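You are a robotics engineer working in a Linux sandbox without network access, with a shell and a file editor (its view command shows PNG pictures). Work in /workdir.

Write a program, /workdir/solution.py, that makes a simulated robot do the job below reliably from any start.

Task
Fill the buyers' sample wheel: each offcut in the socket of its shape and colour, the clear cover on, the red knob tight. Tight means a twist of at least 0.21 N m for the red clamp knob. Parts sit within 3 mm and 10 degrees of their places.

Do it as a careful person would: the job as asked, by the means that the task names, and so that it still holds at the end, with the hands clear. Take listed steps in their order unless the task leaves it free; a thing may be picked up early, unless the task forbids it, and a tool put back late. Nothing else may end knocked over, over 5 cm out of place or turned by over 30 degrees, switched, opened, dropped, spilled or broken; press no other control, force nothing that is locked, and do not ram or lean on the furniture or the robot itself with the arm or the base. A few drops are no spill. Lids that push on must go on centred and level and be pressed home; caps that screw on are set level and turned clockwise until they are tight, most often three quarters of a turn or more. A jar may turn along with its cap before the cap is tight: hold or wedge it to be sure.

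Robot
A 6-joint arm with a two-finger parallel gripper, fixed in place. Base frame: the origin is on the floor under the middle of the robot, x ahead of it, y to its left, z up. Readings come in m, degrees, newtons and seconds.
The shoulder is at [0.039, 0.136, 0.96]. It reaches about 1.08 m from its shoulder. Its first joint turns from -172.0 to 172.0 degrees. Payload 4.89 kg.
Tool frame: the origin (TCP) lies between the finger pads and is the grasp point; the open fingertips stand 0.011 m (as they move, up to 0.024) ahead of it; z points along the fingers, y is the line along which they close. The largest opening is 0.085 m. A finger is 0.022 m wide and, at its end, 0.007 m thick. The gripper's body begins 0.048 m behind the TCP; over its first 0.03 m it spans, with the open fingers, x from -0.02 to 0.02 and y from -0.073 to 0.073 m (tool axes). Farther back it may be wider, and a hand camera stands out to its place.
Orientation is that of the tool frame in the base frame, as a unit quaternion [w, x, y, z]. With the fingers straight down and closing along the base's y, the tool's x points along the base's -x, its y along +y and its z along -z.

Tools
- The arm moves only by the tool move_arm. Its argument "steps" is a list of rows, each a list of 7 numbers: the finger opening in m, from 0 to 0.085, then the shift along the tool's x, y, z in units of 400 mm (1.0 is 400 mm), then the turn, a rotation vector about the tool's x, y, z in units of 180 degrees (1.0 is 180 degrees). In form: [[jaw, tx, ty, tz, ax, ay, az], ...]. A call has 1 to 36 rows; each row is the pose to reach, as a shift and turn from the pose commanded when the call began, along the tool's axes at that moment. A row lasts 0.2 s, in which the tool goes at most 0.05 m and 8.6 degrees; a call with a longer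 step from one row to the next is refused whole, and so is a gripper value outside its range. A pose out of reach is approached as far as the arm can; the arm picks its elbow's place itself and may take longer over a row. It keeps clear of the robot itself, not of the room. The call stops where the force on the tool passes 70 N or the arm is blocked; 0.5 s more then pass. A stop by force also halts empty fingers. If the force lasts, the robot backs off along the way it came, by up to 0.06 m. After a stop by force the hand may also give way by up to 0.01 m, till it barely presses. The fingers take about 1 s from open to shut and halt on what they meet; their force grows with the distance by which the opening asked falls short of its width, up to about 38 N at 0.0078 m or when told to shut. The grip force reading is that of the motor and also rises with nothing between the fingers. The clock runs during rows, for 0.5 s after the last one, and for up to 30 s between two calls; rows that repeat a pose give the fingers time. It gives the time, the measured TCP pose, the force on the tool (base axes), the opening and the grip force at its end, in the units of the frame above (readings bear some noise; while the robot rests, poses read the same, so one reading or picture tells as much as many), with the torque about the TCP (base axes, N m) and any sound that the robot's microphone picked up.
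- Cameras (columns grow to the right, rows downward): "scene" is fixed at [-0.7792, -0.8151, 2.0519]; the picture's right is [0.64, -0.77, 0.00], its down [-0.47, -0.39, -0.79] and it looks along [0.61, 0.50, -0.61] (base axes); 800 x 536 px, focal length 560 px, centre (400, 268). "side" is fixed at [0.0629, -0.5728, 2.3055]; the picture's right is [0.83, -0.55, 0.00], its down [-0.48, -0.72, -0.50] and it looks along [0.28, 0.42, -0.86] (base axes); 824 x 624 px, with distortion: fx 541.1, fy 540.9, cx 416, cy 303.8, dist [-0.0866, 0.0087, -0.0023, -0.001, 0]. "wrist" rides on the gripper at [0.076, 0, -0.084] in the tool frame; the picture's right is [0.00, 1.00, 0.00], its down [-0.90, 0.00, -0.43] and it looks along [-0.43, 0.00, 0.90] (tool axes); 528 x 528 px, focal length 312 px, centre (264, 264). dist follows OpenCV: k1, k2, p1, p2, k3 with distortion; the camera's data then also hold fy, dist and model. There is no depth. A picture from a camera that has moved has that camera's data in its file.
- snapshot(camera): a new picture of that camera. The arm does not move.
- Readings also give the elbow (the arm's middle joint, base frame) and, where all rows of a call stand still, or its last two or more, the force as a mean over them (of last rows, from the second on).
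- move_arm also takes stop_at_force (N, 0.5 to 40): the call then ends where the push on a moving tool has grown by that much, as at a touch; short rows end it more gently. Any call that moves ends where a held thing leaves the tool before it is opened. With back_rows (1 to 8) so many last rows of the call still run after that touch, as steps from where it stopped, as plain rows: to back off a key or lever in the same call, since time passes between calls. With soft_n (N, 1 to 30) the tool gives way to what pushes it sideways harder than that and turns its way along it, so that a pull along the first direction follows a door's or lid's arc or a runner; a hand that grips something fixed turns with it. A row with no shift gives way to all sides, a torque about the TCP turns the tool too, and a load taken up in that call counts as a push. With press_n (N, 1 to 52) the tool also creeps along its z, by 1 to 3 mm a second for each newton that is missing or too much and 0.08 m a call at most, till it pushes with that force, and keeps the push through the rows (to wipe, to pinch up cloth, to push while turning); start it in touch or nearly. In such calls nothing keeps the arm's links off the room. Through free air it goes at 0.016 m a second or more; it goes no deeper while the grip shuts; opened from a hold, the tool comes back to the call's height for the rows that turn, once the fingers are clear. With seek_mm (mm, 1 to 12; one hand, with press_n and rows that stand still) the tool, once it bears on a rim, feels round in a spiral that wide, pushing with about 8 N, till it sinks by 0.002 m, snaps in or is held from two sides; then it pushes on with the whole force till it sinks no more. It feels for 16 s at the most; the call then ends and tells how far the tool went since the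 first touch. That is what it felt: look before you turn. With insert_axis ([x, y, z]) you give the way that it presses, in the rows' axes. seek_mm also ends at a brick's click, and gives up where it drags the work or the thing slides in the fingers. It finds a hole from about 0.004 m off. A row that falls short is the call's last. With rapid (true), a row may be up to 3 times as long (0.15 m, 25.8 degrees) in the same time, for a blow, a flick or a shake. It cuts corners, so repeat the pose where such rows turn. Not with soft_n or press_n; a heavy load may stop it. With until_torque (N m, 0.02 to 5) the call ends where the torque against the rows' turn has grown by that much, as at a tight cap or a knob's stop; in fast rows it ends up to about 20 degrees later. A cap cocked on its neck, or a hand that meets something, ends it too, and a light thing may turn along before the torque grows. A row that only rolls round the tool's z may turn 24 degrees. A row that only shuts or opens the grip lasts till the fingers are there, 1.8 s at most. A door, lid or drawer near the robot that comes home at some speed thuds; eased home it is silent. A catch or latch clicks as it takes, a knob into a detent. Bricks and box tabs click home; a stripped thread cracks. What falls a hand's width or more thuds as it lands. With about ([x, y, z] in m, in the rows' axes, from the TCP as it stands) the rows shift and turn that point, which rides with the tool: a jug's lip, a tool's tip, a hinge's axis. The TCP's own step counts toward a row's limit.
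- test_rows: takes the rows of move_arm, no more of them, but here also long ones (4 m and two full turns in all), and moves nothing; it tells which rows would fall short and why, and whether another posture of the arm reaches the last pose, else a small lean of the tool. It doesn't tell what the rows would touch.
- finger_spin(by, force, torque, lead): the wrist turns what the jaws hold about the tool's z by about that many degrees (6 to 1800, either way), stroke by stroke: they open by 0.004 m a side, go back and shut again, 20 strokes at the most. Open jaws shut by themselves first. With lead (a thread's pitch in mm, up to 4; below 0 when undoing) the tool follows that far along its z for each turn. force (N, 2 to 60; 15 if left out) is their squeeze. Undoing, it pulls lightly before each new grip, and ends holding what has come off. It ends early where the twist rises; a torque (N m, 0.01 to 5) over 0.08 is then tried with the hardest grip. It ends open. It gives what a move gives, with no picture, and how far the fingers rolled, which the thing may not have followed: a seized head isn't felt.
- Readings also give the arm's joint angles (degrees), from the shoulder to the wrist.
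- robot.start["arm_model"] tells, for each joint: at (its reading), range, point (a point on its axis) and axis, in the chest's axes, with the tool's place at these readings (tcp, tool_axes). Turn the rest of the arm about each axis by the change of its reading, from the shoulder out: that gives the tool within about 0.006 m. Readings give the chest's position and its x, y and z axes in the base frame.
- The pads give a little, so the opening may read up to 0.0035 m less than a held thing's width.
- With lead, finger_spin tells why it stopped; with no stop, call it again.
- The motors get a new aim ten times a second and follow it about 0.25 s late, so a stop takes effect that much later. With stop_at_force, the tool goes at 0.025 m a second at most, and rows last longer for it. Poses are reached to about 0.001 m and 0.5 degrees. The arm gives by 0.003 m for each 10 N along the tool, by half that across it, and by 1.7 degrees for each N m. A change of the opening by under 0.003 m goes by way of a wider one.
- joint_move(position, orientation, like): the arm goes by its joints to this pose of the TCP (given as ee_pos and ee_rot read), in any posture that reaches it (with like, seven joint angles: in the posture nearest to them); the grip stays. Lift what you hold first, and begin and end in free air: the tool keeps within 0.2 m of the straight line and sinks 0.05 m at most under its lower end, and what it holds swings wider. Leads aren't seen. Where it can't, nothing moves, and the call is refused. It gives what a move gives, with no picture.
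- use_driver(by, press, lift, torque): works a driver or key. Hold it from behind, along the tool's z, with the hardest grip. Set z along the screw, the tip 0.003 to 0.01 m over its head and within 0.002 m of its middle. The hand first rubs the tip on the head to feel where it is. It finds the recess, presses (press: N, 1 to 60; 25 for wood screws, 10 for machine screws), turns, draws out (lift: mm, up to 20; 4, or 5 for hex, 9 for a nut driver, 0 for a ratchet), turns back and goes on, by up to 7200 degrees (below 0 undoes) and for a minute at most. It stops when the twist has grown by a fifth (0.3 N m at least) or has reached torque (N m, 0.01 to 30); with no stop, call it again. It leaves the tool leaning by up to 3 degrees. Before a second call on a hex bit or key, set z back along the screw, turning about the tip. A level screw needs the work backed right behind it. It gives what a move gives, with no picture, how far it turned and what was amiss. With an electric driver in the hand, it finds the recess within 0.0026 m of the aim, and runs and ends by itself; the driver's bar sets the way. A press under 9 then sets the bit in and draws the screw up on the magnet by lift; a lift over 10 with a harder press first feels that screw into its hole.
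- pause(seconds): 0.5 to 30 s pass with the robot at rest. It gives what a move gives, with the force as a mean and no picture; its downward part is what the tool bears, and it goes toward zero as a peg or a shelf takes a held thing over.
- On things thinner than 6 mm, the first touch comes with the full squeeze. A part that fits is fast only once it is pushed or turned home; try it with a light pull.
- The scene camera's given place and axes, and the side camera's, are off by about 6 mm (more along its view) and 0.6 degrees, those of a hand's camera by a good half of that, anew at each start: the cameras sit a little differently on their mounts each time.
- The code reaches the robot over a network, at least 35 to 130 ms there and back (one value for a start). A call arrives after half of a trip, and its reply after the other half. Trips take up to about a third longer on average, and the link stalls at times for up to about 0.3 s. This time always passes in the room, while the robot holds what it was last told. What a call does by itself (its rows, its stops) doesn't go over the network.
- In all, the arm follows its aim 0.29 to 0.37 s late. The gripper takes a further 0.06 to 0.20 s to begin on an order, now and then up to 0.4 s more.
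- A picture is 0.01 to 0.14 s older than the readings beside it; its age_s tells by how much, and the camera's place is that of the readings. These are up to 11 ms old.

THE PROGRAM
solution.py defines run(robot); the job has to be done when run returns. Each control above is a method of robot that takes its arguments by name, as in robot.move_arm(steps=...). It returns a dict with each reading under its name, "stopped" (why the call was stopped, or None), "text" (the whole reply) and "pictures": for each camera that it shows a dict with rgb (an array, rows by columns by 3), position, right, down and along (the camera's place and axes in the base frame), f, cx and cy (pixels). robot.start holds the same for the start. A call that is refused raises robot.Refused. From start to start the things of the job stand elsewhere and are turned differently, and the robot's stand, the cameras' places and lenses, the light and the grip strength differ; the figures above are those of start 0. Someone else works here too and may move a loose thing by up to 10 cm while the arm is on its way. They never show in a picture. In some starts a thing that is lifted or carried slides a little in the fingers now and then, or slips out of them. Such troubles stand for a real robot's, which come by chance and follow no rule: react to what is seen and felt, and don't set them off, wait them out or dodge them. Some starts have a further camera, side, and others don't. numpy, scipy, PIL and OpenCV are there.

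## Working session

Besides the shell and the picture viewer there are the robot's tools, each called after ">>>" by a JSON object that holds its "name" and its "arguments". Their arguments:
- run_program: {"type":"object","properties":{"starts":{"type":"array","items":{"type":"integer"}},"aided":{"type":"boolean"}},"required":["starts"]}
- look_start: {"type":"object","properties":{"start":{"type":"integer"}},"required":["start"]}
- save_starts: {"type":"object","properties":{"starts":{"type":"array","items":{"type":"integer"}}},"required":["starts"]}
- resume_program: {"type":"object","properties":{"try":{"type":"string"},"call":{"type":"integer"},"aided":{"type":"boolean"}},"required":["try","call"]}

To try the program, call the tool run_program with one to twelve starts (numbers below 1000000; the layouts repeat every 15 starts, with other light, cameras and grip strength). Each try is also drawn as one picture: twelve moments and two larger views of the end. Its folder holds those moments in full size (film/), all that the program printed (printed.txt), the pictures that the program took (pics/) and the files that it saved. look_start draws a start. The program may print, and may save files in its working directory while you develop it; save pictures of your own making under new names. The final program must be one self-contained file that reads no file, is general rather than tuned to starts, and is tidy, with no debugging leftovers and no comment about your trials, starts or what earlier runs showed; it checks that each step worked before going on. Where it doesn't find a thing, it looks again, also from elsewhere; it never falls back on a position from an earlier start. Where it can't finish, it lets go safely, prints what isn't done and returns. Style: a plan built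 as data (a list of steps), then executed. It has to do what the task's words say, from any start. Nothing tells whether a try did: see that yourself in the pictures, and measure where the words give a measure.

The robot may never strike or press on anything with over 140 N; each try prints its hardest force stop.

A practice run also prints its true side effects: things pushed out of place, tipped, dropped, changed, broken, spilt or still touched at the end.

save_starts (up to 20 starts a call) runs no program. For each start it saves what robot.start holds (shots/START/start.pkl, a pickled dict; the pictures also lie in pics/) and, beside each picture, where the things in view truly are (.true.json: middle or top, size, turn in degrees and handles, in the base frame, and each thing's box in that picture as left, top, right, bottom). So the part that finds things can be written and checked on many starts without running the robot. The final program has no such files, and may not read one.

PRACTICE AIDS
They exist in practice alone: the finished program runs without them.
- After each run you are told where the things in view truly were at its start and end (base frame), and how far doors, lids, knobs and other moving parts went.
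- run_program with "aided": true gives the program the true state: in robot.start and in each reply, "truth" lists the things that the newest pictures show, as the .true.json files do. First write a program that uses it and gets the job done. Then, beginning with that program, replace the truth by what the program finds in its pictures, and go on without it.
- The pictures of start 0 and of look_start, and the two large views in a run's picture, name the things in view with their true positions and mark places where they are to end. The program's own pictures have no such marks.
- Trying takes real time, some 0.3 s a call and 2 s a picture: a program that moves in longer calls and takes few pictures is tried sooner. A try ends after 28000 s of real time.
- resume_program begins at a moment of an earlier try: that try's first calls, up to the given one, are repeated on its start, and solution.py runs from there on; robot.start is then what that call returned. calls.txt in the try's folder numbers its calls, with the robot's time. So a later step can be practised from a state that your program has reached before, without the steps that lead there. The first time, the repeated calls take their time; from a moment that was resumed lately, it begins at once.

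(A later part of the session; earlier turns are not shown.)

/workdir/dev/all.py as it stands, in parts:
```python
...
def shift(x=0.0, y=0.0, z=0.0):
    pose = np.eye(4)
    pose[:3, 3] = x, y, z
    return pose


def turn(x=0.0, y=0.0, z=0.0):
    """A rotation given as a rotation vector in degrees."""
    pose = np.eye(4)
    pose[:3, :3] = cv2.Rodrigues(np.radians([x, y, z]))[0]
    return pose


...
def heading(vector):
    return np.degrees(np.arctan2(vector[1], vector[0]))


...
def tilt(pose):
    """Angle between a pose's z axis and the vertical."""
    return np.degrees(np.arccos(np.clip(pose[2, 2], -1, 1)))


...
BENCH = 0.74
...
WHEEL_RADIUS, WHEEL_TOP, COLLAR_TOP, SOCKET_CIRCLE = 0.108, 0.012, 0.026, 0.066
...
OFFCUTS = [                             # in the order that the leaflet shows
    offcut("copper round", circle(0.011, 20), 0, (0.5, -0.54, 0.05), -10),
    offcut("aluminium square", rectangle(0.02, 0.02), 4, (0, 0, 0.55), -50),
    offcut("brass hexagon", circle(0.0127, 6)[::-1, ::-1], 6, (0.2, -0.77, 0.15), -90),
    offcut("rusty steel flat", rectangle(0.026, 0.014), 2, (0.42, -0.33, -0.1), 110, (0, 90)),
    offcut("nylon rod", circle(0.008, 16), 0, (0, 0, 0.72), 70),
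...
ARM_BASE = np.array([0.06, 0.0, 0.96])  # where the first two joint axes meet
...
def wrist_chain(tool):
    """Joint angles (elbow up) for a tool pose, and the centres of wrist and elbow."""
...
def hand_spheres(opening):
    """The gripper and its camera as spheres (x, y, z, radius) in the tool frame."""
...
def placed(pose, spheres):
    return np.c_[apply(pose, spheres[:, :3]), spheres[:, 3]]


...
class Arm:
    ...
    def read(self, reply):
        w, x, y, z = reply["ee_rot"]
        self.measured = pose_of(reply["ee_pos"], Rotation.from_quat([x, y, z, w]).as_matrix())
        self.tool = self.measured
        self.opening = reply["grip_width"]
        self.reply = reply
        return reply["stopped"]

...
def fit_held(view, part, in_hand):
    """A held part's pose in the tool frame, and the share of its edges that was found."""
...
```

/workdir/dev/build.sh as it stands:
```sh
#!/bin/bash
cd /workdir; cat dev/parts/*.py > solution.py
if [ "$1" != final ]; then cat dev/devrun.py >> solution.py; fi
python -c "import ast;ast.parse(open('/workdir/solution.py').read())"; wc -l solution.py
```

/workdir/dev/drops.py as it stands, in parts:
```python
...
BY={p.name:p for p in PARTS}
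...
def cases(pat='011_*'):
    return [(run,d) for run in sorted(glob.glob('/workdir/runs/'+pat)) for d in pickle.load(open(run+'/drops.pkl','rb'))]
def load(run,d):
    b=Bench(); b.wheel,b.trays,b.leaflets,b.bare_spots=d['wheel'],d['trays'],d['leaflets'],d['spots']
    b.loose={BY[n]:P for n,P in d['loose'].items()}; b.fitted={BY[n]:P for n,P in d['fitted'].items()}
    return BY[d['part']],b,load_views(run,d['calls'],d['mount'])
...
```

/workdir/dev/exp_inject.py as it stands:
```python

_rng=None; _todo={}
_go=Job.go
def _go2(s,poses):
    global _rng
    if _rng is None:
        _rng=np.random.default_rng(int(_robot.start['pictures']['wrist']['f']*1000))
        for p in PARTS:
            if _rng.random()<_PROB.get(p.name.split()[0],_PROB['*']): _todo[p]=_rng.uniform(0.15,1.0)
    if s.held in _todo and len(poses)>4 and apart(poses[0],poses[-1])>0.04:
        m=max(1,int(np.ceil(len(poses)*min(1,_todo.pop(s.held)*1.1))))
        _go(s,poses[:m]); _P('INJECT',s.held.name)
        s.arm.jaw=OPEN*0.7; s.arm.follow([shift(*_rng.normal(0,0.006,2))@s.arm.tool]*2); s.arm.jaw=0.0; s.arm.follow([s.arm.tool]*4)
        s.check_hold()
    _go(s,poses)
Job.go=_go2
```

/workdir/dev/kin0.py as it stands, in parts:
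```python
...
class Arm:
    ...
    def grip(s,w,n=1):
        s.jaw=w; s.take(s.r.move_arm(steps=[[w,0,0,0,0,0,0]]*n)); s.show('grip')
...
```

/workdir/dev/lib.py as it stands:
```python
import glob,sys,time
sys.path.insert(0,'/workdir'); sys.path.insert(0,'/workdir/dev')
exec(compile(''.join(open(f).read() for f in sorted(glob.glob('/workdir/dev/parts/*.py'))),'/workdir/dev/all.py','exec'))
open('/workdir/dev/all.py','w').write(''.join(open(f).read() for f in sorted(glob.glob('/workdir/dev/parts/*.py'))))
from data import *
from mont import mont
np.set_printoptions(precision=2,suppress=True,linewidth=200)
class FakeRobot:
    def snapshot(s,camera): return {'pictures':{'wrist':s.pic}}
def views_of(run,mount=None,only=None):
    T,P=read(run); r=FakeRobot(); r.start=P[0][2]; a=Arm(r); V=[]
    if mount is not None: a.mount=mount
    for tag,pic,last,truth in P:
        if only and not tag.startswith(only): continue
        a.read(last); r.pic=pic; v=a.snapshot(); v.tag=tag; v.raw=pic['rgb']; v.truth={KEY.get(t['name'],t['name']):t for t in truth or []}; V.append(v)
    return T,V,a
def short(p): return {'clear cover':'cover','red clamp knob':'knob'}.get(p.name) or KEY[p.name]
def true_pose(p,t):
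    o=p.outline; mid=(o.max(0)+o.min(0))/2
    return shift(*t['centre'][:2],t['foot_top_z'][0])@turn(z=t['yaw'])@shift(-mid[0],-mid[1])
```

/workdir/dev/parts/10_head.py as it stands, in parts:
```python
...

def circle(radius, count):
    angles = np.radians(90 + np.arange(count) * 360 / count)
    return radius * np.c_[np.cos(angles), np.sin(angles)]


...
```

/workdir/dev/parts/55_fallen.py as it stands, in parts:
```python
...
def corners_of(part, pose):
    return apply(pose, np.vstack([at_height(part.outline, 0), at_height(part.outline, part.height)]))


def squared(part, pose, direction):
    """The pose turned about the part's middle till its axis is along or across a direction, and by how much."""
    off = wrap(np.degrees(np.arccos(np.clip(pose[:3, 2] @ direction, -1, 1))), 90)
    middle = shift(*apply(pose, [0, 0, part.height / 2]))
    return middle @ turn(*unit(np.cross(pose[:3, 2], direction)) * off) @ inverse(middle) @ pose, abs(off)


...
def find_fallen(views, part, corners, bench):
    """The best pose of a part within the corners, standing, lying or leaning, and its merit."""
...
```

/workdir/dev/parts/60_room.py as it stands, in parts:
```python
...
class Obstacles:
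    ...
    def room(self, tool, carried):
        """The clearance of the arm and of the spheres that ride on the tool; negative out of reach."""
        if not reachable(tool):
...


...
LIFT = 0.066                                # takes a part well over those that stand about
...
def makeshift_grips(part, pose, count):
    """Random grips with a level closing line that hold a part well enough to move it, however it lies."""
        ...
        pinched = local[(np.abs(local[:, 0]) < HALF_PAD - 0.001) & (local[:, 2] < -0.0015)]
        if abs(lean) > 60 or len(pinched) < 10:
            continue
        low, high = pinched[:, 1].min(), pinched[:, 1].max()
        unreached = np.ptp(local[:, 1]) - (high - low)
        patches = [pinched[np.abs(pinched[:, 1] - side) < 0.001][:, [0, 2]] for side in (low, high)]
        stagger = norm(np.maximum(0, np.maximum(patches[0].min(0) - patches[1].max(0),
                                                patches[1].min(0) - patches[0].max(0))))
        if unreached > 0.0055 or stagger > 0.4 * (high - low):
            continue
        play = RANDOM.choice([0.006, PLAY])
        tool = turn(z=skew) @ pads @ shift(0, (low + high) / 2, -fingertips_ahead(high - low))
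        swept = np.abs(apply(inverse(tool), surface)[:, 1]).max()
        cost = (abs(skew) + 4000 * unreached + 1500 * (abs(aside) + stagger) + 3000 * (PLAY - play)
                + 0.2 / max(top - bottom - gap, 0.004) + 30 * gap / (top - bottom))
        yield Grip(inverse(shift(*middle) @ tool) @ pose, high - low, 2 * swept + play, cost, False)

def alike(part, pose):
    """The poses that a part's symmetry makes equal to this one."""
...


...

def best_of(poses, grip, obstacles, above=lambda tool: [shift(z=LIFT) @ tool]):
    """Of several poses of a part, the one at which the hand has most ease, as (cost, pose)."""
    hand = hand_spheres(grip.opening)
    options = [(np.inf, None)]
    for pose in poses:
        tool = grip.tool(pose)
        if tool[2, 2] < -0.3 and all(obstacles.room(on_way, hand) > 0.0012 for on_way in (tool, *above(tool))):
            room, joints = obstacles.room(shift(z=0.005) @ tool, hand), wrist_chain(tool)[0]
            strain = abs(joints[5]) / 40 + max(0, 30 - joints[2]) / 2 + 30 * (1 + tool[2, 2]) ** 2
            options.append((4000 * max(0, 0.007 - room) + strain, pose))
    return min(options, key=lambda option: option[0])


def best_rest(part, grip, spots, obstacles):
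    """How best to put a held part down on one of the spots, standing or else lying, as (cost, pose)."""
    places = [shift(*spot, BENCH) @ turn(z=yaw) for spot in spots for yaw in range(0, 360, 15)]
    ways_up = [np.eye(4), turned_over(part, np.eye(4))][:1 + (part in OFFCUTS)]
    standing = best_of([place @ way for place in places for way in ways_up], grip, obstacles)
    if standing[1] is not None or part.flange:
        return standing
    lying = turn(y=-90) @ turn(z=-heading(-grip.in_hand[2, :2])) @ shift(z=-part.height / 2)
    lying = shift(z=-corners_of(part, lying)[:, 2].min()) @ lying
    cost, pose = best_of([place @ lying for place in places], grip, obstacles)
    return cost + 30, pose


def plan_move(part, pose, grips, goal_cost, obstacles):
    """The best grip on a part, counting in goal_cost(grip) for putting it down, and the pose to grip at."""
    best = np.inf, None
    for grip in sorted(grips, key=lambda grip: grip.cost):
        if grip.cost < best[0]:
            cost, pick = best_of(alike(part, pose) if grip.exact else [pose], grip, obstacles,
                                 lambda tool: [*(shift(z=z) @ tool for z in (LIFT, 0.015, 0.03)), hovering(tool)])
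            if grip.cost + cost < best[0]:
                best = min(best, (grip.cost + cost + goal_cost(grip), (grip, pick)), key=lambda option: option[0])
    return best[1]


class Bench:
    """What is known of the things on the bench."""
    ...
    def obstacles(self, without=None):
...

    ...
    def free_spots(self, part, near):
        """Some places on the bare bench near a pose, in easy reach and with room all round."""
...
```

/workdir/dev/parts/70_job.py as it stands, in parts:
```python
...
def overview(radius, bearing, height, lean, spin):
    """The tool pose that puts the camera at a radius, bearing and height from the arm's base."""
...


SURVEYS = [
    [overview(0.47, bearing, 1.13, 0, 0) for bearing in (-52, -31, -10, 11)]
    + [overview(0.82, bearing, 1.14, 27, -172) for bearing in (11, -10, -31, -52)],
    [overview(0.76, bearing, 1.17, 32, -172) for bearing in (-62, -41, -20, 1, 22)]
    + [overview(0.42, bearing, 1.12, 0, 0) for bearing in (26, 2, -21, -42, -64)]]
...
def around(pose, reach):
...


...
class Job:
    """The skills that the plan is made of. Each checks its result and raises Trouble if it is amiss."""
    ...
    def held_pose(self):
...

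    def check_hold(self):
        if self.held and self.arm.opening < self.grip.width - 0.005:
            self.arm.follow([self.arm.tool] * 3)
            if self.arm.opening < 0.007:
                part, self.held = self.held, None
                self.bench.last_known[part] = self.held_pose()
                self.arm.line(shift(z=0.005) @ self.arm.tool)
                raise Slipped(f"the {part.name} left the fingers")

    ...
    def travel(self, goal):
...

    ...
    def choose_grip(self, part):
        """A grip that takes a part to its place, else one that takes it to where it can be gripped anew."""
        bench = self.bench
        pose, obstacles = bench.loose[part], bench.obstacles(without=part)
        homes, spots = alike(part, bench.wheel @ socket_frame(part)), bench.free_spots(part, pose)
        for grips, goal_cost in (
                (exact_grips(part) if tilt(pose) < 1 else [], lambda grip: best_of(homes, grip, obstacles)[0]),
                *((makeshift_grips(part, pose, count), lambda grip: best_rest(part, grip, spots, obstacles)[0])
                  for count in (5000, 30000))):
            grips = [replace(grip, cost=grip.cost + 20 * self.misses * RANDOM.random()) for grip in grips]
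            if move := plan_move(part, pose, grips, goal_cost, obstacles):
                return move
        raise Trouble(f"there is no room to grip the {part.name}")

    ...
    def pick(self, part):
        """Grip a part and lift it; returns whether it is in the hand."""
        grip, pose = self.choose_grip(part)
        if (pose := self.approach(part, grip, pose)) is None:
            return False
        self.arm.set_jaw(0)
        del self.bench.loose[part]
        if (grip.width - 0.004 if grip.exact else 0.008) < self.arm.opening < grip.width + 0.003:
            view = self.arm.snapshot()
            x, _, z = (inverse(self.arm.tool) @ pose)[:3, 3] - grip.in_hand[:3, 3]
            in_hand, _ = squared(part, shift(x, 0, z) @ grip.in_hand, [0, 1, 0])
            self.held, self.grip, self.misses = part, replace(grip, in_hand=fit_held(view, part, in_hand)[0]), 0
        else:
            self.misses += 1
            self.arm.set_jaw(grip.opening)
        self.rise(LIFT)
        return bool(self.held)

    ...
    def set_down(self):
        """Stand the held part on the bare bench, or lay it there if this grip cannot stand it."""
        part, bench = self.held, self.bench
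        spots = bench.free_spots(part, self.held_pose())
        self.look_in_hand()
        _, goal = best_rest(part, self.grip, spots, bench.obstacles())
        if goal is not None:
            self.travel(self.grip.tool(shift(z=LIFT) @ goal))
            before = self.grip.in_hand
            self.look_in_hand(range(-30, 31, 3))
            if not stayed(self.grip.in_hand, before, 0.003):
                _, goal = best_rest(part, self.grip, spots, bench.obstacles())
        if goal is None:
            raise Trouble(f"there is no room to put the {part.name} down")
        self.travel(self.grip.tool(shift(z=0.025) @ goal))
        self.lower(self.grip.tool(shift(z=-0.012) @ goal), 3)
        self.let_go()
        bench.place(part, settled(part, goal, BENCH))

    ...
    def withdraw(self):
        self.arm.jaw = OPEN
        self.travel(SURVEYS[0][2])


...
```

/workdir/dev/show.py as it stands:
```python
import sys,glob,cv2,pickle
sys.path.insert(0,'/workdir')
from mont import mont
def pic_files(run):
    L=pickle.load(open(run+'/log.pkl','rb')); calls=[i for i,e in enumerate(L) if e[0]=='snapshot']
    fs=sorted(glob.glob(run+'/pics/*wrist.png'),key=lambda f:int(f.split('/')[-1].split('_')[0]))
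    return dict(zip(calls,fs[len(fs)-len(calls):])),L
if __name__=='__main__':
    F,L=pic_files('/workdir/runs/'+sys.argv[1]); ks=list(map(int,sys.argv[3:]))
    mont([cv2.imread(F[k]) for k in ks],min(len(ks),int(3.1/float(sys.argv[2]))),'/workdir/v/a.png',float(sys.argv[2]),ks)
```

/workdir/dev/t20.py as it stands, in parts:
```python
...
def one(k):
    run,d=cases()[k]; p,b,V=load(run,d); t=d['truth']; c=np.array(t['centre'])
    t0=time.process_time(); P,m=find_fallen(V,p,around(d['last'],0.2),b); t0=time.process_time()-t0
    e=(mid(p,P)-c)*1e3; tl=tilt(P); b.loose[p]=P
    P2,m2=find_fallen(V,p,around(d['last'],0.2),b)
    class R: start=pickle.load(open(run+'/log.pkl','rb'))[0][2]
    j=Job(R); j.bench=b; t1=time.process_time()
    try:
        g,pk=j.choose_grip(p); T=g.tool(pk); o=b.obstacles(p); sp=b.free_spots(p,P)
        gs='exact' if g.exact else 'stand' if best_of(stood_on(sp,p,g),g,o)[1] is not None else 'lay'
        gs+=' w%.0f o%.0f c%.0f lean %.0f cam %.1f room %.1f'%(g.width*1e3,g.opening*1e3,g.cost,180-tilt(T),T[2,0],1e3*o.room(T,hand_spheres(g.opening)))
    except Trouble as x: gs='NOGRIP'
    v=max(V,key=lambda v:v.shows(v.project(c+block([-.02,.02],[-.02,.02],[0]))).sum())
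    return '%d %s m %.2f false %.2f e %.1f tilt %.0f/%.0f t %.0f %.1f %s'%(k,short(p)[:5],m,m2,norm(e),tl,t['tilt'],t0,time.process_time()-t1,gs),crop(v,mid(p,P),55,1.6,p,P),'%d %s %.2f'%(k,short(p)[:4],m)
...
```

```bash
cd /workdir && python - <<'E'
s=open('dev/parts/60_room.py').read()
s=s.replace("if unreached > 0.0055 or stagger","if unreached > 0.002 or stagger")
a=s.index('def best_rest'); b=s.index('def plan_move')
s=s[:a]+'''def propped(part, wheel):
    """The poses of a triangle with one end up on the wheel's edge, so that pads get under its corners."""
    slope = np.degrees(np.arcsin(WHEEL_TOP / (part.height - 0.007)))
    ramp = (shift(WHEEL_RADIUS, 0, WHEEL_TOP) @ turn(y=slope) @ shift(-0.007, 0, -part.outline[:, 1].min())
            @ turn(y=90) @ turn(z=90))
    return [wheel @ turn(z=bearing) @ pose for bearing in range(0, 360, 15)
            for way in (ramp, turned_over(part, ramp)) for pose in alike(part, way)]


def best_rest(part, grip, spots, wheel, obstacles):
    """How best to put a held part down for a new grip, standing or else lying, as (cost, pose)."""
    places = [shift(*spot, BENCH) @ turn(z=yaw) for spot in spots for yaw in range(0, 360, 15)]
    ways_up = [np.eye(4), turned_over(part, np.eye(4))][:1 + (part in OFFCUTS)]
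    standing = best_of([place @ way for place in places for way in ways_up], grip, obstacles)
    if standing[1] is not None or part.flange:
        return standing
    lying = turn(y=-90) @ turn(z=-heading(-grip.in_hand[2, :2])) @ shift(z=-part.height / 2)
    lying = shift(z=-corners_of(part, lying)[:, 2].min()) @ lying
    poses = propped(part, wheel) if part.symmetry == 3 else [place @ lying for place in places]
    cost, pose = best_of(poses, grip, obstacles)
    return cost + 30, pose


'''+s[b:]
open('dev/parts/60_room.py','w').write(s)
s=open('dev/parts/70_job.py').read()
s=s.replace("best_rest(part, self.grip, spots, bench.obstacles())","best_rest(part, self.grip, spots, bench.wheel, bench.obstacles())")
s=s.replace('''                *((makeshift_grips(part, pose, count), lambda grip: best_rest(part, grip, spots, obstacles)[0])
                  for count in (5000, 30000))):''','''                *((makeshift_grips(part, pose, count),
                   lambda grip: best_rest(part, grip, spots, bench.wheel, obstacles)[0]) for count in (5000, 30000))):''')
s=s.replace('''            self.held, self.grip, self.misses = part, replace(grip, in_hand=fit_held(view, part, in_hand)[0]), 0
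''','''            self.held, self.grip = part, replace(grip, in_hand=fit_held(view, part, in_hand)[0])
''')
s=s.replace('''                part, self.held = self.held, None
                self.bench.last_known[part] = self.held_pose()
                self.arm.line''','''                part, self.held, self.misses = self.held, None, self.misses + 1
                self.bench.last_known[part] = self.held_pose()
                self.arm.line''')
s=s.replace('''        part, self.held = self.held, None
        self.bench.last_known[part] = self.held_pose()
        self.arm.set_jaw''','''        part, self.held, self.misses = self.held, None, 0
        self.bench.last_known[part] = self.held_pose()
        self.arm.set_jaw''')
s=s.replace('''        self.travel(SURVEYS[0][2])
''','''        bearing = 0 if self.bench.wheel is None else heading(self.bench.wheel[:3, 3] - ARM_BASE)
        self.travel(overview(0.55, bearing, 1.13, 0, 0))
''')
open('dev/parts/70_job.py','w').write(s)
s=open('dev/t20.py').read()
s=s.replace("'stand' if best_of(stood_on(sp,p,g),g,o)[1] is not None else 'lay'","'stand' if abs(best_rest(p,g,sp,b.wheel,o)[1][2,2])>0.9 else 'lay'")
s=s.replace("    P2,m2=find_fallen(V,p,around(d['last'],0.2),b)\n","    m2=0; pickle.dump(P,open('/workdir/dev/fallen_%d.pkl'%k,'wb'))\n")
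open('dev/t20.py','w').write(s)
E
cd dev; export OMP_NUM_THREADS=1 OPENBLAS_NUM_THREADS=1; time python t20.py
```

```text
Still running in the background as job /tmp/bash_jobs.1000/460dd7cc6920 (pid 4410).
```

```bash
cat /tmp/bash_jobs.1000/460dd7cc6920/stdout /tmp/bash_jobs.1000/460dd7cc6920/stderr
```

```text
0 iron m 0.97 false 0.00 e 2.3 tilt 90/90 t 4 12.9 lay w40 o51 c23 lean 41 cam 0.7 room 3.7
1 zinc m 1.09 false 0.00 e 5.4 tilt 0/0 t 3 0.1 exact w23 o34 c0 lean 0 cam 0.0 room 1.6
2 steel m 1.22 false 0.00 e 1.1 tilt 90/90 t 4 3.4 stand w14 o25 c17 lean 46 cam 0.7 room 4.3
3 brass m 1.23 false 0.00 e 1.3 tilt 90/90 t 4 55.6 lay w40 o51 c13 lean 32 cam 0.5 room 3.5
4 knob m 1.25 false 0.00 e 1.1 tilt 20/19 t 5 14.0 stand w32 o43 c20 lean 1 cam -0.0 room 1.5
5 lead m 1.33 false 0.00 e 0.8 tilt 90/90 t 4 37.5 lay w40 o51 c20 lean 42 cam 0.7 room 3.5
6 coppe m 1.11 false 0.00 e 0.7 tilt 90/90 t 5 37.1 lay w40 o51 c22 lean 18 cam -0.3 room 3.5
7 zinc m 1.23 false 0.00 e 6.8 tilt 68/65 t 3 4.4 stand w25 o36 c16 lean 22 cam 0.4 room 3.3
8 iron m 1.27 false 0.00 e 0.9 tilt 90/90 t 3 28.2 stand w24 o35 c14 lean 34 cam -0.6 room 2.9
9 steel m 1.30 false 0.00 e 1.5 tilt 90/90 t 3 4.6 stand w26 o37 c22 lean 38 cam 0.6 room 2.9
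10 brass m 1.17 false 0.00 e 1.9 tilt 90/90 t 4 124.2 lay w40 o51 c13 lean 28 cam 0.5 room 3.6
11 knob m 1.28 false 0.00 e 0.4 tilt 0/0 t 4 0.1 exact w32 o43 c0 lean 0 cam -0.0 room 3.6
12 brass m 1.18 false 0.00 e 1.7 tilt 90/90 t 4 22.0 stand w24 o36 c14 lean 44 cam -0.7 room 2.8
13 iron m 1.06 false 0.00 e 2.1 tilt 90/90 t 4 69.8 stand w24 o37 c23 lean 48 cam -0.7 room 4.4
14 steel m 1.34 false 0.00 e 0.7 tilt 0/0 t 3 0.0 exact w14 o25 c0 lean 0 cam -0.0 room 16.7
15 coppe m 1.16 false 0.00 e 2.4 tilt 90/90 t 4 29.0 stand w22 o33 c14 lean 47 cam -0.7 room 3.2
16 nylon m 1.18 false 0.00 e 1.4 tilt 90/90 t 3 2.0 stand w16 o27 c26 lean 46 cam 0.7 room 3.9
17 lead m 1.41 false 0.00 e 0.9 tilt 90/90 t 5 41.5 stand w27 o38 c19 lean 44 cam 0.7 room 2.8
18 alumi m 1.30 false 0.00 e 0.6 tilt 0/0 t 4 0.1 exact w20 o31 c0 lean 0 cam -0.0 room 5.0
19 knob m 1.29 false 0.00 e 3.8 tilt 0/0 t 5 0.1 exact w32 o43 c0 lean 0 cam 0.0 room 3.6
20 brass m 1.10 false 0.00 e 0.9 tilt 89/90 t 4 29.3 stand w24 o48 c37 lean 49 cam -0.8 room 6.0
21 alumi m 1.17 false 0.00 e 1.3 tilt 90/90 t 3 64.6 lay w40 o51 c14 lean 41 cam 0.7 room 3.4
22 bakel m 1.16 false 0.00 e 0.7 tilt 90/90 t 4 24.7 lay w40 o51 c25 lean 36 cam -0.6 room 2.8
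23 zinc m 1.23 false 0.00 e 8.3 tilt 77/77 t 3 12.0 stand w24 o37 c20 lean 42 cam 0.7 room 1.4
24 steel m 1.25 false 0.00 e 0.7 tilt 90/90 t 4 113.1 stand w14 o25 c36 lean 42 cam -0.7 room 3.0
25 knob m 1.19 false 0.00 e 0.7 tilt 0/0 t 5 0.1 exact w32 o43 c0 lean 0 cam -0.0 room 3.6
26 iron m 1.13 false 0.00 e 0.4 tilt 0/180 t 4 0.1 exact w24 o35 c15 lean 10 cam -0.2 room 4.8
27 bakel m 1.21 false 0.00 e 1.3 tilt 71/113 t 4 6.3 stand w27 o38 c13 lean 44 cam -0.7 room 2.9
28 steel m 1.15 false 0.00 e 0.7 tilt 0/0 t 3 0.0 exact w14 o25 c0 lean 0 cam -0.0 room 16.7
29 knob m 1.31 false 0.00 e 0.5 tilt 0/0 t 5 0.1 exact w32 o43 c28 lean 28 cam 0.5 room 1.5
30 steel m 1.25 false 0.00 e 0.7 tilt 90/90 t 3 4.7 stand w26 o37 c23 lean 45 cam 0.7 room 3.0
31 brass m 1.21 false 0.00 e 0.5 tilt 90/90 t 3 26.5 stand w24 o35 c15 lean 46 cam 0.7 room 2.7
32 bakel m 1.31 false 0.00 e 0.3 tilt 0/0 t 5 0.1 exact w17 o28 c0 lean 0 cam -0.0 room 9.5
33 knob m 1.27 false 0.00 e 0.4 tilt 0/0 t 5 0.1 exact w32 o43 c0 lean 0 cam -0.0 room 3.6
34 iron m 1.29 false 0.00 e 1.3 tilt 90/90 t 4 124.7 lay w40 o51 c12 lean 2 cam -0.0 room 2.9
35 brass m 1.08 false 0.00 e 0.3 tilt 90/90 t 3 23.7 lay w40 o51 c16 lean 4 cam -0.1 room 1.9
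36 steel m 1.31 false 0.00 e 0.6 tilt 0/0 t 3 0.0 exact w14 o25 c0 lean 0 cam -0.0 room 16.8
37 knob m 1.12 false 0.00 e 1.6 tilt 152/149 t 5 3.9 lay w32 o43 c34 lean 21 cam -0.4 room 2.1
38 zinc m 0.98 false 0.00 e 1.1 tilt 0/180 t 4 0.1 exact w23 o34 c0 lean 0 cam -0.0 room 5.9
39 brass m 1.15 false 0.00 e 1.9 tilt 90/90 t 3 36.1 stand w24 o36 c12 lean 42 cam -0.7 room 2.9
40 steel m 1.31 false 0.00 e 0.7 tilt 90/90 t 3 7.0 stand w26 o37 c23 lean 28 cam -0.5 room 3.4
41 nylon m 1.15 false 0.00 e 1.0 tilt 90/90 t 3 25.2 lay w40 o51 c19 lean 37 cam -0.6 room 3.5
42 lead m 1.31 false 0.00 e 1.4 tilt 90/90 t 3 13.4 stand w26 o39 c28 lean 45 cam 0.7 room 2.3
43 knob m 1.26 false 0.00 e 0.3 tilt 0/0 t 4 0.1 exact w32 o43 c0 lean 0 cam -0.0 room 3.6

real	10m7.641s
user	19m42.457s
sys	0m2.259s
```

```bash
cd /workdir && python - <<'E'
s=open('dev/parts/60_room.py').read()
a=s.index('def best_of'); b=s.index('def propped')
s=s[:a]+'''def strain(tool):
    """How awkward a tool pose is for the arm."""
    joints = wrist_chain(tool)[0]
    return abs(joints[5]) / 40 + max(0, 30 - joints[2]) / 2 + 30 * (1 + tool[2, 2]) ** 2


def best_of(poses, grip, obstacles, above=lambda tool: [shift(z=LIFT) @ tool]):
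    """Of several poses of a part, the one at which the hand has most ease, as (cost, pose)."""
    hand, best = hand_spheres(grip.opening), (np.inf, None)
    options = [(strain(tool), tool, pose) for tool, pose in zip(grip.tool(np.array(poses)), poses)
               if tool[2, 2] < -0.3 and placed(tool, hand)[:, 2].min() > BENCH]
    for cost, tool, pose in sorted(options, key=lambda option: option[0]):
        if cost < best[0] - 1 and all(obstacles.room(on_way, hand) > 0.0012 for on_way in (tool, *above(tool))):
            cost += 4000 * max(0, 0.007 - obstacles.room(shift(z=0.005) @ tool, hand))
            best = min(best, (cost, pose), key=lambda option: option[0])
    return best


'''+s[b:]
open('dev/parts/60_room.py','w').write(s)
E
cat > dev/t28.py <<'E'
from drops import *
import multiprocessing as mp, cProfile,pstats
cv2.setNumThreads(1)
def setup(k):
    run,d=cases()[k]; p=BY[d['part']]; b=Bench(); b.wheel,b.trays,b.leaflets,b.bare_spots=d['wheel'],d['trays'],d['leaflets'],d['spots']
    b.loose={BY[n]:P for n,P in d['loose'].items()}; b.fitted={BY[n]:P for n,P in d['fitted'].items()}
    b.loose[p]=pickle.load(open('/workdir/dev/fallen_%d.pkl'%k,'rb'))
    class R: start=pickle.load(open(run+'/log.pkl','rb'))[0][2]
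    j=Job(R); j.bench=b; return j,b,p
def one(k):
    j,b,p=setup(k); P=b.loose[p]; t1=time.process_time()
    try:
        g,pk=j.choose_grip(p); t1=time.process_time()-t1; T=g.tool(pk); o=b.obstacles(p); sp=b.free_spots(p,P)
        gs='exact' if g.exact else 'stand' if abs(best_rest(p,g,sp,b.wheel,o)[1][2,2])>0.99 else 'lay'
        gs+=' w%.0f o%.0f c%.0f lean %.0f room %.1f'%(g.width*1e3,g.opening*1e3,g.cost,180-tilt(T),1e3*o.room(T,hand_spheres(g.opening)))
    except Trouble as x: gs='NOGRIP'
    return '%d %s t %.1f %s'%(k,short(p)[:5],t1,gs)
if __name__=='__main__':
    if len(sys.argv)==2:
        cProfile.run('print(one(int(sys.argv[1])))','/tmp/p'); pstats.Stats('/tmp/p').sort_stats('cumtime').print_stats(22)
    else: print('\n'.join(mp.Pool(2).map(one,list(map(int,sys.argv[1:])) or range(44))))
E
cd dev; export OMP_NUM_THREADS=1 OPENBLAS_NUM_THREADS=1; timeout 400 python t28.py 10 | cut -c1-150 | grep -v "^$"
```

```text
10 brass t 28.7 lay w40 o51 c13 lean 31 room 3.6
Tue Dec 22 22:28:48 2026    /tmp/p
         26852303 function calls (26852285 primitive calls) in 28.747 seconds
   Ordered by: cumulative time
   List reduced from 253 to 22 due to restriction <22>
   ncalls  tottime  percall  cumtime  percall filename:lineno(function)
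        1    0.000    0.000   28.747   28.747 {built-in method builtins.exec}
        1    0.000    0.000   28.747   28.747 <string>:1(<module>)
        1    0.002    0.002   28.747   28.747 /workdir/dev/t28.py:10(one)
        1    0.019    0.019   28.671   28.671 /workdir/dev/all.py:1376(choose_grip)
        2    0.025    0.013   27.070   13.535 /workdir/dev/all.py:1074(plan_move)
     4871    0.269    0.000   25.390    0.005 /workdir/dev/all.py:1039(best_of)
      819    0.493    0.001   18.181    0.022 /workdir/dev/all.py:1060(best_rest)
      818    0.023    0.000   18.177    0.022 /workdir/dev/all.py:1384(<lambda>)
    83868    3.811    0.000   17.063    0.000 /workdir/dev/all.py:185(wrist_chain)
    62201    0.208    0.000   12.621    0.000 /workdir/dev/all.py:1033(strain)
    10864    0.343    0.000    9.745    0.001 /workdir/dev/all.py:929(room)
     4194    0.011    0.000    8.175    0.002 {built-in method builtins.all}
    13233    0.026    0.000    8.168    0.001 /workdir/dev/all.py:1045(<genexpr>)
    10907    2.791    0.000    3.162    0.000 /workdir/dev/all.py:922(clearance)
    10803    0.136    0.000    3.102    0.000 /workdir/dev/all.py:237(arm_spheres)
    10864    0.131    0.000    2.727    0.000 /workdir/dev/all.py:207(reachable)
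    73108    0.153    0.000    1.922    0.000 /workdir/dev/all.py:243(placed)
     4236    0.604    0.000    1.510    0.000 /workdir/dev/all.py:993(makeshift_grips)
```

```bash
cd /workdir && python - <<'E'
s=open('dev/parts/10_head.py').read()
s=s.replace('''def circle(radius''','''def cross(a, b):
    return np.array([a[1] * b[2] - a[2] * b[1], a[2] * b[0] - a[0] * b[2], a[0] * b[1] - a[1] * b[0]])


def circle(radius''')
open('dev/parts/10_head.py','w').write(s)
s=open('dev/parts/30_arm.py').read()
s=s.replace('np.cross(','cross(')
open('dev/parts/30_arm.py','w').write(s)
s=open('dev/parts/55_fallen.py').read()
s=s.replace('np.cross(','cross(')
open('dev/parts/55_fallen.py','w').write(s)
E
cd dev; export OMP_NUM_THREADS=1 OPENBLAS_NUM_THREADS=1; timeout 500 python t28.py | paste - - | column -t
```

```text
bash: column: command not found
```

```bash
cd /workdir/dev; export OMP_NUM_THREADS=1 OPENBLAS_NUM_THREADS=1; timeout 500 python t28.py | paste - -; cd ..; grep -n "INJECT zinc" -B3 -A3 runs/012_start47/trace.txt | cut -c1-150
```

```text
0 iron t 5.8 lay w40 o51 c24 lean 37 room 3.2	1 zinc t 0.1 exact w23 o34 c0 lean 0 room 1.6
2 steel t 2.1 stand w14 o25 c16 lean 42 room 4.6	3 brass t 10.8 lay w40 o51 c14 lean 41 room 3.4
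4 knob t 4.6 stand w32 o43 c21 lean 2 room 1.9	5 lead t 6.1 lay w40 o51 c19 lean 43 room 3.5
6 coppe t 8.4 lay w40 o52 c21 lean 14 room 3.5	7 zinc t 3.6 stand w25 o37 c17 lean 25 room 3.5
8 iron t 4.3 stand w24 o35 c13 lean 40 room 2.8	9 steel t 2.7 stand w26 o37 c22 lean 39 room 2.9
10 brass t 15.3 lay w40 o51 c13 lean 26 room 3.6	11 knob t 0.0 exact w32 o43 c0 lean 0 room 3.6
12 brass t 3.8 stand w24 o35 c13 lean 40 room 2.8	13 iron t 8.0 stand w24 o35 c23 lean 44 room 3.9
14 steel t 0.0 exact w14 o25 c0 lean 0 room 16.7	15 coppe t 3.4 stand w22 o33 c13 lean 42 room 2.9
16 nylon t 2.3 stand w16 o28 c30 lean 45 room 3.1	17 lead t 5.4 stand w27 o38 c19 lean 42 room 2.9
18 alumi t 0.0 exact w20 o31 c0 lean 0 room 5.0	19 knob t 0.0 exact w32 o43 c0 lean 0 room 3.6
20 brass t 6.4 stand w24 o46 c31 lean 56 room 3.6	21 alumi t 9.6 lay w40 o51 c15 lean 34 room 3.5
22 bakel t 4.4 lay w40 o51 c22 lean 37 room 2.7	23 zinc t 7.9 stand w24 o38 c22 lean 27 room 1.6
24 steel t 12.1 stand w14 o25 c35 lean 45 room 3.4	25 knob t 0.0 exact w32 o43 c0 lean 0 room 3.6
26 iron t 0.1 exact w24 o35 c15 lean 10 room 4.8	27 bakel t 3.1 stand w27 o38 c12 lean 58 room 2.8
28 steel t 0.0 exact w14 o25 c0 lean 0 room 16.7	29 knob t 0.1 exact w32 o43 c28 lean 28 room 1.5
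30 steel t 3.1 stand w26 o37 c22 lean 43 room 3.1	31 brass t 4.0 stand w24 o35 c13 lean 37 room 2.8
32 bakel t 0.0 exact w17 o28 c0 lean 0 room 9.5	33 knob t 0.0 exact w32 o43 c0 lean 0 room 3.6
34 iron t 11.5 lay w40 o51 c12 lean 24 room 3.5	35 brass t 6.2 lay w40 o51 c17 lean 5 room 1.4
36 steel t 0.0 exact w14 o25 c0 lean 0 room 16.8	37 knob t 2.9 lay w34 o45 c24 lean 44 room 3.1
38 zinc t 0.0 exact w23 o34 c0 lean 0 room 5.9	39 brass t 7.7 stand w24 o35 c14 lean 48 room 2.6
40 steel t 2.2 stand w26 o37 c22 lean 30 room 3.2	41 nylon t 6.3 lay w40 o51 c20 lean 37 room 3.9
42 lead t 6.1 stand w26 o40 c30 lean 45 room 2.4	43 knob t 0.0 exact w32 o43 c0 lean 0 room 3.6
532-  #330 snapshot
533-  #331 move_arm 4  t 513.7 [0.716, -0.014, 0.8505] F [0.0, 0.6, -1.4] w 0.0231 33.0 
534-  #332 move_arm 8  t 516.0 [0.8125, -0.1881, 0.8567] F [-0.3, 0.2, -0.6] w 0.0231 32.8 
535:INJECT zinc triangle
536-  #333 move_arm 2  t 517.1 [0.8017, -0.1848, 0.8562] F [0.4, 1.4, 0.4] w 0.0601 0.1 
537-  #334 move_arm 4  t 519.5 [0.8016, -0.1846, 0.856] F [0.5, 0.2, 0.2] w 0.0 26.1 mean force: [0.12, 0.07, 0.13]
538-  #335 move_arm 3  t 520.8 [0.8016, -0.1846, 0.856] F [-0.7, -0.8, 0.4] w 0.0 26.2 mean force: [0.24, 0.0, -0.09]
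```

```bash
cd /workdir && dev/build.sh && cat dev/exp_inject.py >> solution.py && echo "_PROB={'*':0,'zinc':1,'clear':1,'red':1}" >> solution.py
```

```text
1676 solution.py
```

>>> {"name": "run_program", "arguments": {"starts": [55,56,57,58,60,61], "aided": true}}

```text
start 55: the program ran to its end; ended at 1140 s after 597 calls; force stops 0; side effects: none; picture: runs/014_start55/film.png
truly, at the start (base frame, m): sample wheel middle [0.73, -0.294, 0.786], turned 103.0 degrees; brass hexagon middle [0.541, -0.24, 0.76], turned 138.0 degrees; aluminium square middle [0.715, -0.062, 0.764], turned 98.0 degrees; copper round middle [0.484, -0.003, 0.76], turned 95.0 degrees; cast iron pentagon middle [0.921, -0.043, 0.76], turned -59.0 degrees; rusty steel flat middle [0.745, 0.176, 0.76], turned 0.0 degrees; zinc triangle middle [0.555, -0.122, 0.76], turned 71.0 degrees; bakelite oval middle [0.56, 0.105, 0.76], turned -87.0 degrees; lead half round middle [0.668, 0.076, 0.764], turned 123.0 degrees; clear cover disc middle [0.737, -0.539, 0.756], turned -87.0 degrees; red clamp knob middle [0.538, -0.684, 0.749], turned -175.0 degrees
truly, at the end (base frame, m): sample wheel middle [0.73, -0.294, 0.786], turned 103.0 degrees; brass hexagon middle [0.794, -0.279, 0.772], turned 163.0 degrees; aluminium square middle [0.769, -0.242, 0.772], turned 54.0 degrees; copper round middle [0.725, -0.228, 0.772], turned 83.0 degrees; cast iron pentagon middle [0.685, -0.245, 0.772], turned 6.0 degrees; nylon rod middle [0.664, -0.287, 0.772], turned 170.0 degrees; rusty steel flat middle [0.674, -0.33, 0.772], turned -57.0 degrees; zinc triangle middle [0.713, -0.359, 0.772], turned 43.0 degrees; bakelite oval middle [0.756, -0.355, 0.772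], turned 23.0 degrees; lead half round middle [0.789, -0.323, 0.772], turned 63.0 degrees; clear cover disc middle [0.73, -0.294, 0.805], turned -14.0 degrees; red clamp knob middle [0.73, -0.294, 0.826], turned 179.0 degrees; offcut tray middle [0.73, -0.02, 0.746], turned -90.0 degrees; sample wheel leaflet middle [0.976, -0.305, 0.873], turned -90.0 degrees; cover tray middle [0.724, -0.566, 0.746], turned -87.0 degrees
the cast iron pentagon in its socket: the cast iron pentagon left the fingers
the zinc triangle in its socket: the zinc triangle left the fingers
the zinc triangle in its socket: the zinc triangle left the fingers
the zinc triangle in its socket: the zinc triangle left the fingers
the zinc triangle in its socket: the zinc triangle left the fingers
the clear cover on: the clear cover left the fingers
the red knob on the stud: the red clamp knob left the fingers
done: the wheel is filled and clamped
cpu 163 calls 598

start 56: the program ran to its end; ended at 1002 s after 584 calls; force stops 0; side effects: none; picture: runs/014_start56/film.png
truly, at the start (base frame, m): sample wheel middle [0.818, -0.368, 0.786], turned 96.0 degrees; brass hexagon middle [0.645, -0.433, 0.76], turned 33.0 degrees; aluminium square middle [0.743, -0.209, 0.76], turned 133.0 degrees; copper round middle [0.66, 0.01, 0.76], turned -59.0 degrees; cast iron pentagon middle [0.903, -0.152, 0.764], turned 133.0 degrees; nylon rod middle [1.025, -0.055, 0.76], turned -98.0 degrees; rusty steel flat middle [0.978, 0.071, 0.76], turned 167.0 degrees; zinc triangle middle [0.811, 0.084, 0.76], turned -150.0 degrees; bakelite oval middle [0.851, 0.025, 0.764], turned -18.0 degrees; lead half round middle [0.786, 0.001, 0.764], turned -178.0 degrees; clear cover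 disc middle [0.844, -0.599, 0.756], turned -90.0 degrees; red clamp knob middle [0.573, -0.533, 0.749], turned -68.0 degrees
truly, at the end (base frame, m): sample wheel middle [0.818, -0.368, 0.786], turned 96.0 degrees; brass hexagon middle [0.884, -0.361, 0.772], turned 36.0 degrees; aluminium square middle [0.864, -0.32, 0.772], turned 135.0 degrees; copper round middle [0.823, -0.302, 0.772], turned -77.0 degrees; cast iron pentagon middle [0.779, -0.315, 0.772], turned 142.0 degrees; nylon rod middle [0.755, -0.352, 0.772], turned 23.0 degrees; rusty steel flat middle [0.759, -0.396, 0.772], turned -65.0 degrees; zinc triangle middle [0.793, -0.425, 0.772], turned 157.0 degrees; bakelite oval middle [0.836, -0.431, 0.772], turned 16.0 degrees; lead half round middle [0.873, -0.404, 0.772], turned 56.0 degrees; clear cover disc middle [0.819, -0.368, 0.805], turned -51.0 degrees; red clamp knob middle [0.819, -0.368, 0.826], turned -96.0 degrees; offcut tray middle [0.819, -0.077, 0.746], turned -89.0 degrees
the zinc triangle in its socket: the zinc triangle left the fingers
the clear cover on: the clear cover left the fingers
the red knob on the stud: the red clamp knob left the fingers
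the red knob tight: the knob did not get tight: the grip shut on nothing
the red knob tight: the knob did not get tight: the grip shut on nothing
the red knob tight: the knob did not get tight: the grip shut on nothing
the red knob tight: the knob did not get tight: the grip shut on nothing
the red knob tight: the knob did not get tight: the grip shut on nothing
the red knob tight: the knob did not get tight: the grip shut on nothing
the red knob tight: the knob did not get tight: the grip shut on nothing
the red knob tight: the knob did not get tight: the grip shut on nothing
not done: the red knob tight
cpu 145 calls 585

start 57: the program ran to its end; ended at 963 s after 517 calls; force stops 0; side effects: none; picture: runs/014_start57/film.png
truly, at the start (base frame, m): sample wheel middle [0.787, -0.452, 0.786], turned -90.0 degrees; brass hexagon middle [0.58, -0.315, 0.76], turned -96.0 degrees; aluminium square middle [0.931, -0.197, 0.76], turned -24.0 degrees; copper round middle [0.847, -0.175, 0.764], turned -87.0 degrees; cast iron pentagon middle [0.597, -0.229, 0.76], turned -179.0 degrees; nylon rod middle [0.853, -0.232, 0.764], turned 7.0 degrees; rusty steel flat middle [0.711, 0.021, 0.76], turned -59.0 degrees; zinc triangle middle [0.584, -0.139, 0.76], turned 49.0 degrees; bakelite oval middle [0.788, -0.187, 0.764], turned 47.0 degrees; lead half round middle [0.634, -0.338, 0.76], turned 44.0 degrees; clear cover disc middle [0.767, -0.74, 0.756], turned 27.0 degrees; red clamp knob middle [0.899, -0.596, 0.749], turned 8.0 degrees
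truly, at the end (base frame, m): sample wheel middle [0.787, -0.452, 0.786], turned -90.0 degrees; brass hexagon middle [0.721, -0.452, 0.772], turned -90.0 degrees; aluminium square middle [0.737, -0.494, 0.772], turned -50.0 degrees; copper round middle [0.776, -0.517, 0.772], turned -111.0 degrees; cast iron pentagon middle [0.819, -0.509, 0.772], turned 100.0 degrees; nylon rod middle [0.849, -0.474, 0.772], turned 135.0 degrees; rusty steel flat middle [0.849, -0.429, 0.772], turned -70.0 degrees; zinc triangle middle [0.818, -0.398, 0.772], turned 150.0 degrees; bakelite oval middle [0.775, -0.388, 0.772], turned 10.0 degrees; lead half round middle [0.737, -0.411, 0.772], turned -129.0 degrees; clear cover disc middle [0.788, -0.452, 0.805], turned 72.0 degrees; red clamp knob middle [0.787, -0.452, 0.826], turned 171.0 degrees; offcut tray middle [0.78, -0.17, 0.746], turned -90.0 degrees
the lead half round in its socket: the lead half round left the fingers
the bakelite oval in its socket: the bakelite oval left the fingers
the zinc triangle in its socket: the zinc triangle left the fingers
the clear cover on: the clear cover left the fingers
the red knob on the stud: the red clamp knob left the fingers
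done: the wheel is filled and clamped
cpu 130 calls 518

start 58: the program ran to its end; ended at 709 s after 398 calls; force stops 0; side effects: none; picture: runs/014_start58/film.png
truly, at the start (base frame, m): sample wheel middle [0.54, -0.337, 0.786], turned -98.0 degrees; brass hexagon middle [0.734, -0.161, 0.764], turned -111.0 degrees; aluminium square middle [0.472, -0.04, 0.76], turned -120.0 degrees; copper round middle [0.561, 0.04, 0.76], turned 39.0 degrees; cast iron pentagon middle [0.783, -0.433, 0.76], turned -51.0 degrees; nylon rod middle [0.773, -0.149, 0.764], turned -158.0 degrees; rusty steel flat middle [0.982, -0.077, 0.76], turned -50.0 degrees; zinc triangle middle [0.539, -0.136, 0.76], turned 41.0 degrees; bakelite oval middle [0.668, -0.027, 0.764], turned -135.0 degrees; lead half round middle [0.641, 0.122, 0.76], turned 140.0 degrees; clear cover disc middle [0.751, -0.595, 0.756], turned -89.0 degrees; red clamp knob middle [0.6, -0.554, 0.749], turned 154.0 degrees
truly, at the end (base frame, m): sample wheel middle [0.54, -0.337, 0.786], turned -98.0 degrees; brass hexagon middle [0.475, -0.327, 0.772], turned -157.0 degrees; aluminium square middle [0.485, -0.371, 0.772], turned -148.0 degrees; copper round middle [0.52, -0.399, 0.772], turned 6.0 degrees; cast iron pentagon middle [0.566, -0.396, 0.772], turned -50.0 degrees; nylon rod middle [0.599, -0.367, 0.772], turned 174.0 degrees; rusty steel flat middle [0.605, -0.322, 0.772], turned -78.0 degrees; zinc triangle middle [0.584, -0.285, 0.772], turned 82.0 degrees; bakelite oval middle [0.538, -0.271, 0.772], turned -174.0 degrees; lead half round middle [0.496, -0.289, 0.772], turned -137.0 degrees; clear cover disc middle [0.54, -0.336, 0.805], turned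 -20.0 degrees; red clamp knob middle [0.54, -0.337, 0.826], turned 98.0 degrees; cover tray middle [0.737, -0.621, 0.746], turned -89.0 degrees; offcut tray middle [0.73, -0.07, 0.746], turned -90.0 degrees
the zinc triangle in its socket: the zinc triangle left the fingers
the clear cover on: the clear cover left the fingers
the red knob on the stud: the red clamp knob left the fingers
done: the wheel is filled and clamped
cpu 74 calls 399

start 60: the program ran to its end; ended at 869 s after 465 calls; force stops 0; side effects: none; picture: runs/014_start60/film.png
truly, at the start (base frame, m): sample wheel middle [0.859, -0.336, 0.786], turned -82.0 degrees; brass hexagon middle [0.841, 0.005, 0.764], turned -147.0 degrees; aluminium square middle [0.765, -0.095, 0.764], turned -158.0 degrees; copper round middle [0.655, -0.149, 0.76], turned -42.0 degrees; cast iron pentagon middle [0.963, -0.164, 0.76], turned -77.0 degrees; nylon rod middle [0.85, -0.162, 0.764], turned 146.0 degrees; rusty steel flat middle [0.918, -0.051, 0.764], turned -65.0 degrees; zinc triangle middle [0.562, -0.154, 0.76], turned 1.0 degrees; bakelite oval middle [1.02, 0.016, 0.76], turned 114.0 degrees; lead half round middle [0.79, 0.035, 0.764], turned 15.0 degrees; clear cover disc middle [0.852, -0.65, 0.756], turned -20.0 degrees; red clamp knob middle [0.684, -0.501, 0.749], turned -59.0 degrees
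truly, at the end (base frame, m): sample wheel middle [0.859, -0.336, 0.786], turned -82.0 degrees; brass hexagon middle [0.794, -0.346, 0.772], turned -141.0 degrees; aluminium square middle [0.815, -0.385, 0.772], turned 140.0 degrees; copper round middle [0.857, -0.402, 0.772], turned -43.0 degrees; cast iron pentagon middle [0.901, -0.388, 0.772], turned -105.0 degrees; nylon rod middle [0.923, -0.349, 0.772], turned 0.0 degrees; rusty steel flat middle [0.917, -0.305, 0.772], turned 118.0 degrees; zinc triangle middle [0.883, -0.278, 0.772], turned -22.0 degrees; bakelite oval middle [0.838, -0.274, 0.772], turned -162.0 degrees; lead half round middle [0.804, -0.302, 0.772], turned -122.0 degrees; clear cover disc middle [0.859, -0.336, 0.805], turned -95.0 degrees; red clamp knob middle [0.859, -0.336, 0.826], turned -129.0 degrees; offcut tray middle [0.83, -0.07, 0.746], turned -90.0 degrees
the bakelite oval in its socket: the bakelite oval stopped 15 mm short of its seat
the zinc triangle in its socket: the zinc triangle left the fingers
the clear cover on: the clear cover left the fingers
the red knob on the stud: the red clamp knob left the fingers
done: the wheel is filled and clamped
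cpu 106 calls 466

start 61: the program ran to its end; ended at 471 s after 287 calls; force stops 0; side effects: grade is still touched; picture: runs/014_start61/film.png
truly, at the start (base frame, m): sample wheel middle [0.9, -0.271, 0.786], turned -94.0 degrees; brass hexagon middle [1.057, 0.043, 0.76], turned -113.0 degrees; aluminium square middle [0.635, 0.089, 0.76], turned 79.0 degrees; copper round middle [0.958, -0.122, 0.76], turned 72.0 degrees; cast iron pentagon middle [0.707, -0.21, 0.76], turned 128.0 degrees; nylon rod middle [0.739, 0.086, 0.76], turned -151.0 degrees; rusty steel flat middle [0.812, -0.043, 0.764], turned -16.0 degrees; zinc triangle middle [0.875, -0.016, 0.764], turned -44.0 degrees; bakelite oval middle [0.905, -0.119, 0.76], turned -144.0 degrees; lead half round middle [0.69, -0.028, 0.76], turned -75.0 degrees; clear cover disc middle [0.894, -0.499, 0.756], turned -90.0 degrees; red clamp knob middle [0.747, -0.46, 0.749], turned -19.0 degrees
truly, at the end (base frame, m): sample wheel middle [0.9, -0.271, 0.786], turned -94.0 degrees; brass hexagon middle [0.834, -0.266, 0.772], turned -34.0 degrees; aluminium square middle [0.847, -0.31, 0.772], turned 37.0 degrees; copper round middle [0.884, -0.335, 0.772], turned 58.0 degrees; cast iron pentagon middle [0.929, -0.328, 0.772], turned 27.0 degrees; nylon rod middle [0.96, -0.297, 0.772], turned 35.0 degrees; rusty steel flat middle [0.962, -0.252, 0.772], turned 106.0 degrees; zinc triangle middle [0.868, -0.139, 0.864], turned -58.0 degrees; bakelite oval middle [0.892, -0.206, 0.772], turned -175.0 degrees; lead half round middle [0.853, -0.225, 0.772], turned -134.0 degrees; clear cover disc middle [0.894, -0.499, 0.756], turned -90.0 degrees; red clamp knob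 middle [0.747, -0.46, 0.749], turned -19.0 degrees; offcut tray middle [0.88, 0.03, 0.746], turned -90.0 degrees; sample wheel leaflet middle [1.157, -0.249, 0.873], turned -90.0 degrees; cover tray middle [0.88, -0.525, 0.746], turned -90.0 degrees
the zinc triangle in its socket: the zinc triangle left the fingers
the zinc triangle in its socket: there is no room to put the zinc triangle down
the zinc triangle in its socket: there is no room to put the zinc triangle down
the zinc triangle in its socket: there is no room to put the zinc triangle down
the zinc triangle in its socket: there is no room to put the zinc triangle down
the zinc triangle in its socket: there is no room to put the zinc triangle down
the zinc triangle in its socket: there is no room to put the zinc triangle down
the zinc triangle in its socket: there is no room to put the zinc triangle down
the hand empty and clear: there is no room to put the zinc triangle down
the hand empty and clear: there is no room to put the zinc triangle down
the hand empty and clear: there is no room to put the zinc triangle down
the hand empty and clear: there is no room to put the zinc triangle down
not done: the zinc triangle in its socket; all offcuts seen in their sockets; the clear cover on; the red knob on the stud; the red knob tight
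cpu 102 calls 288
```

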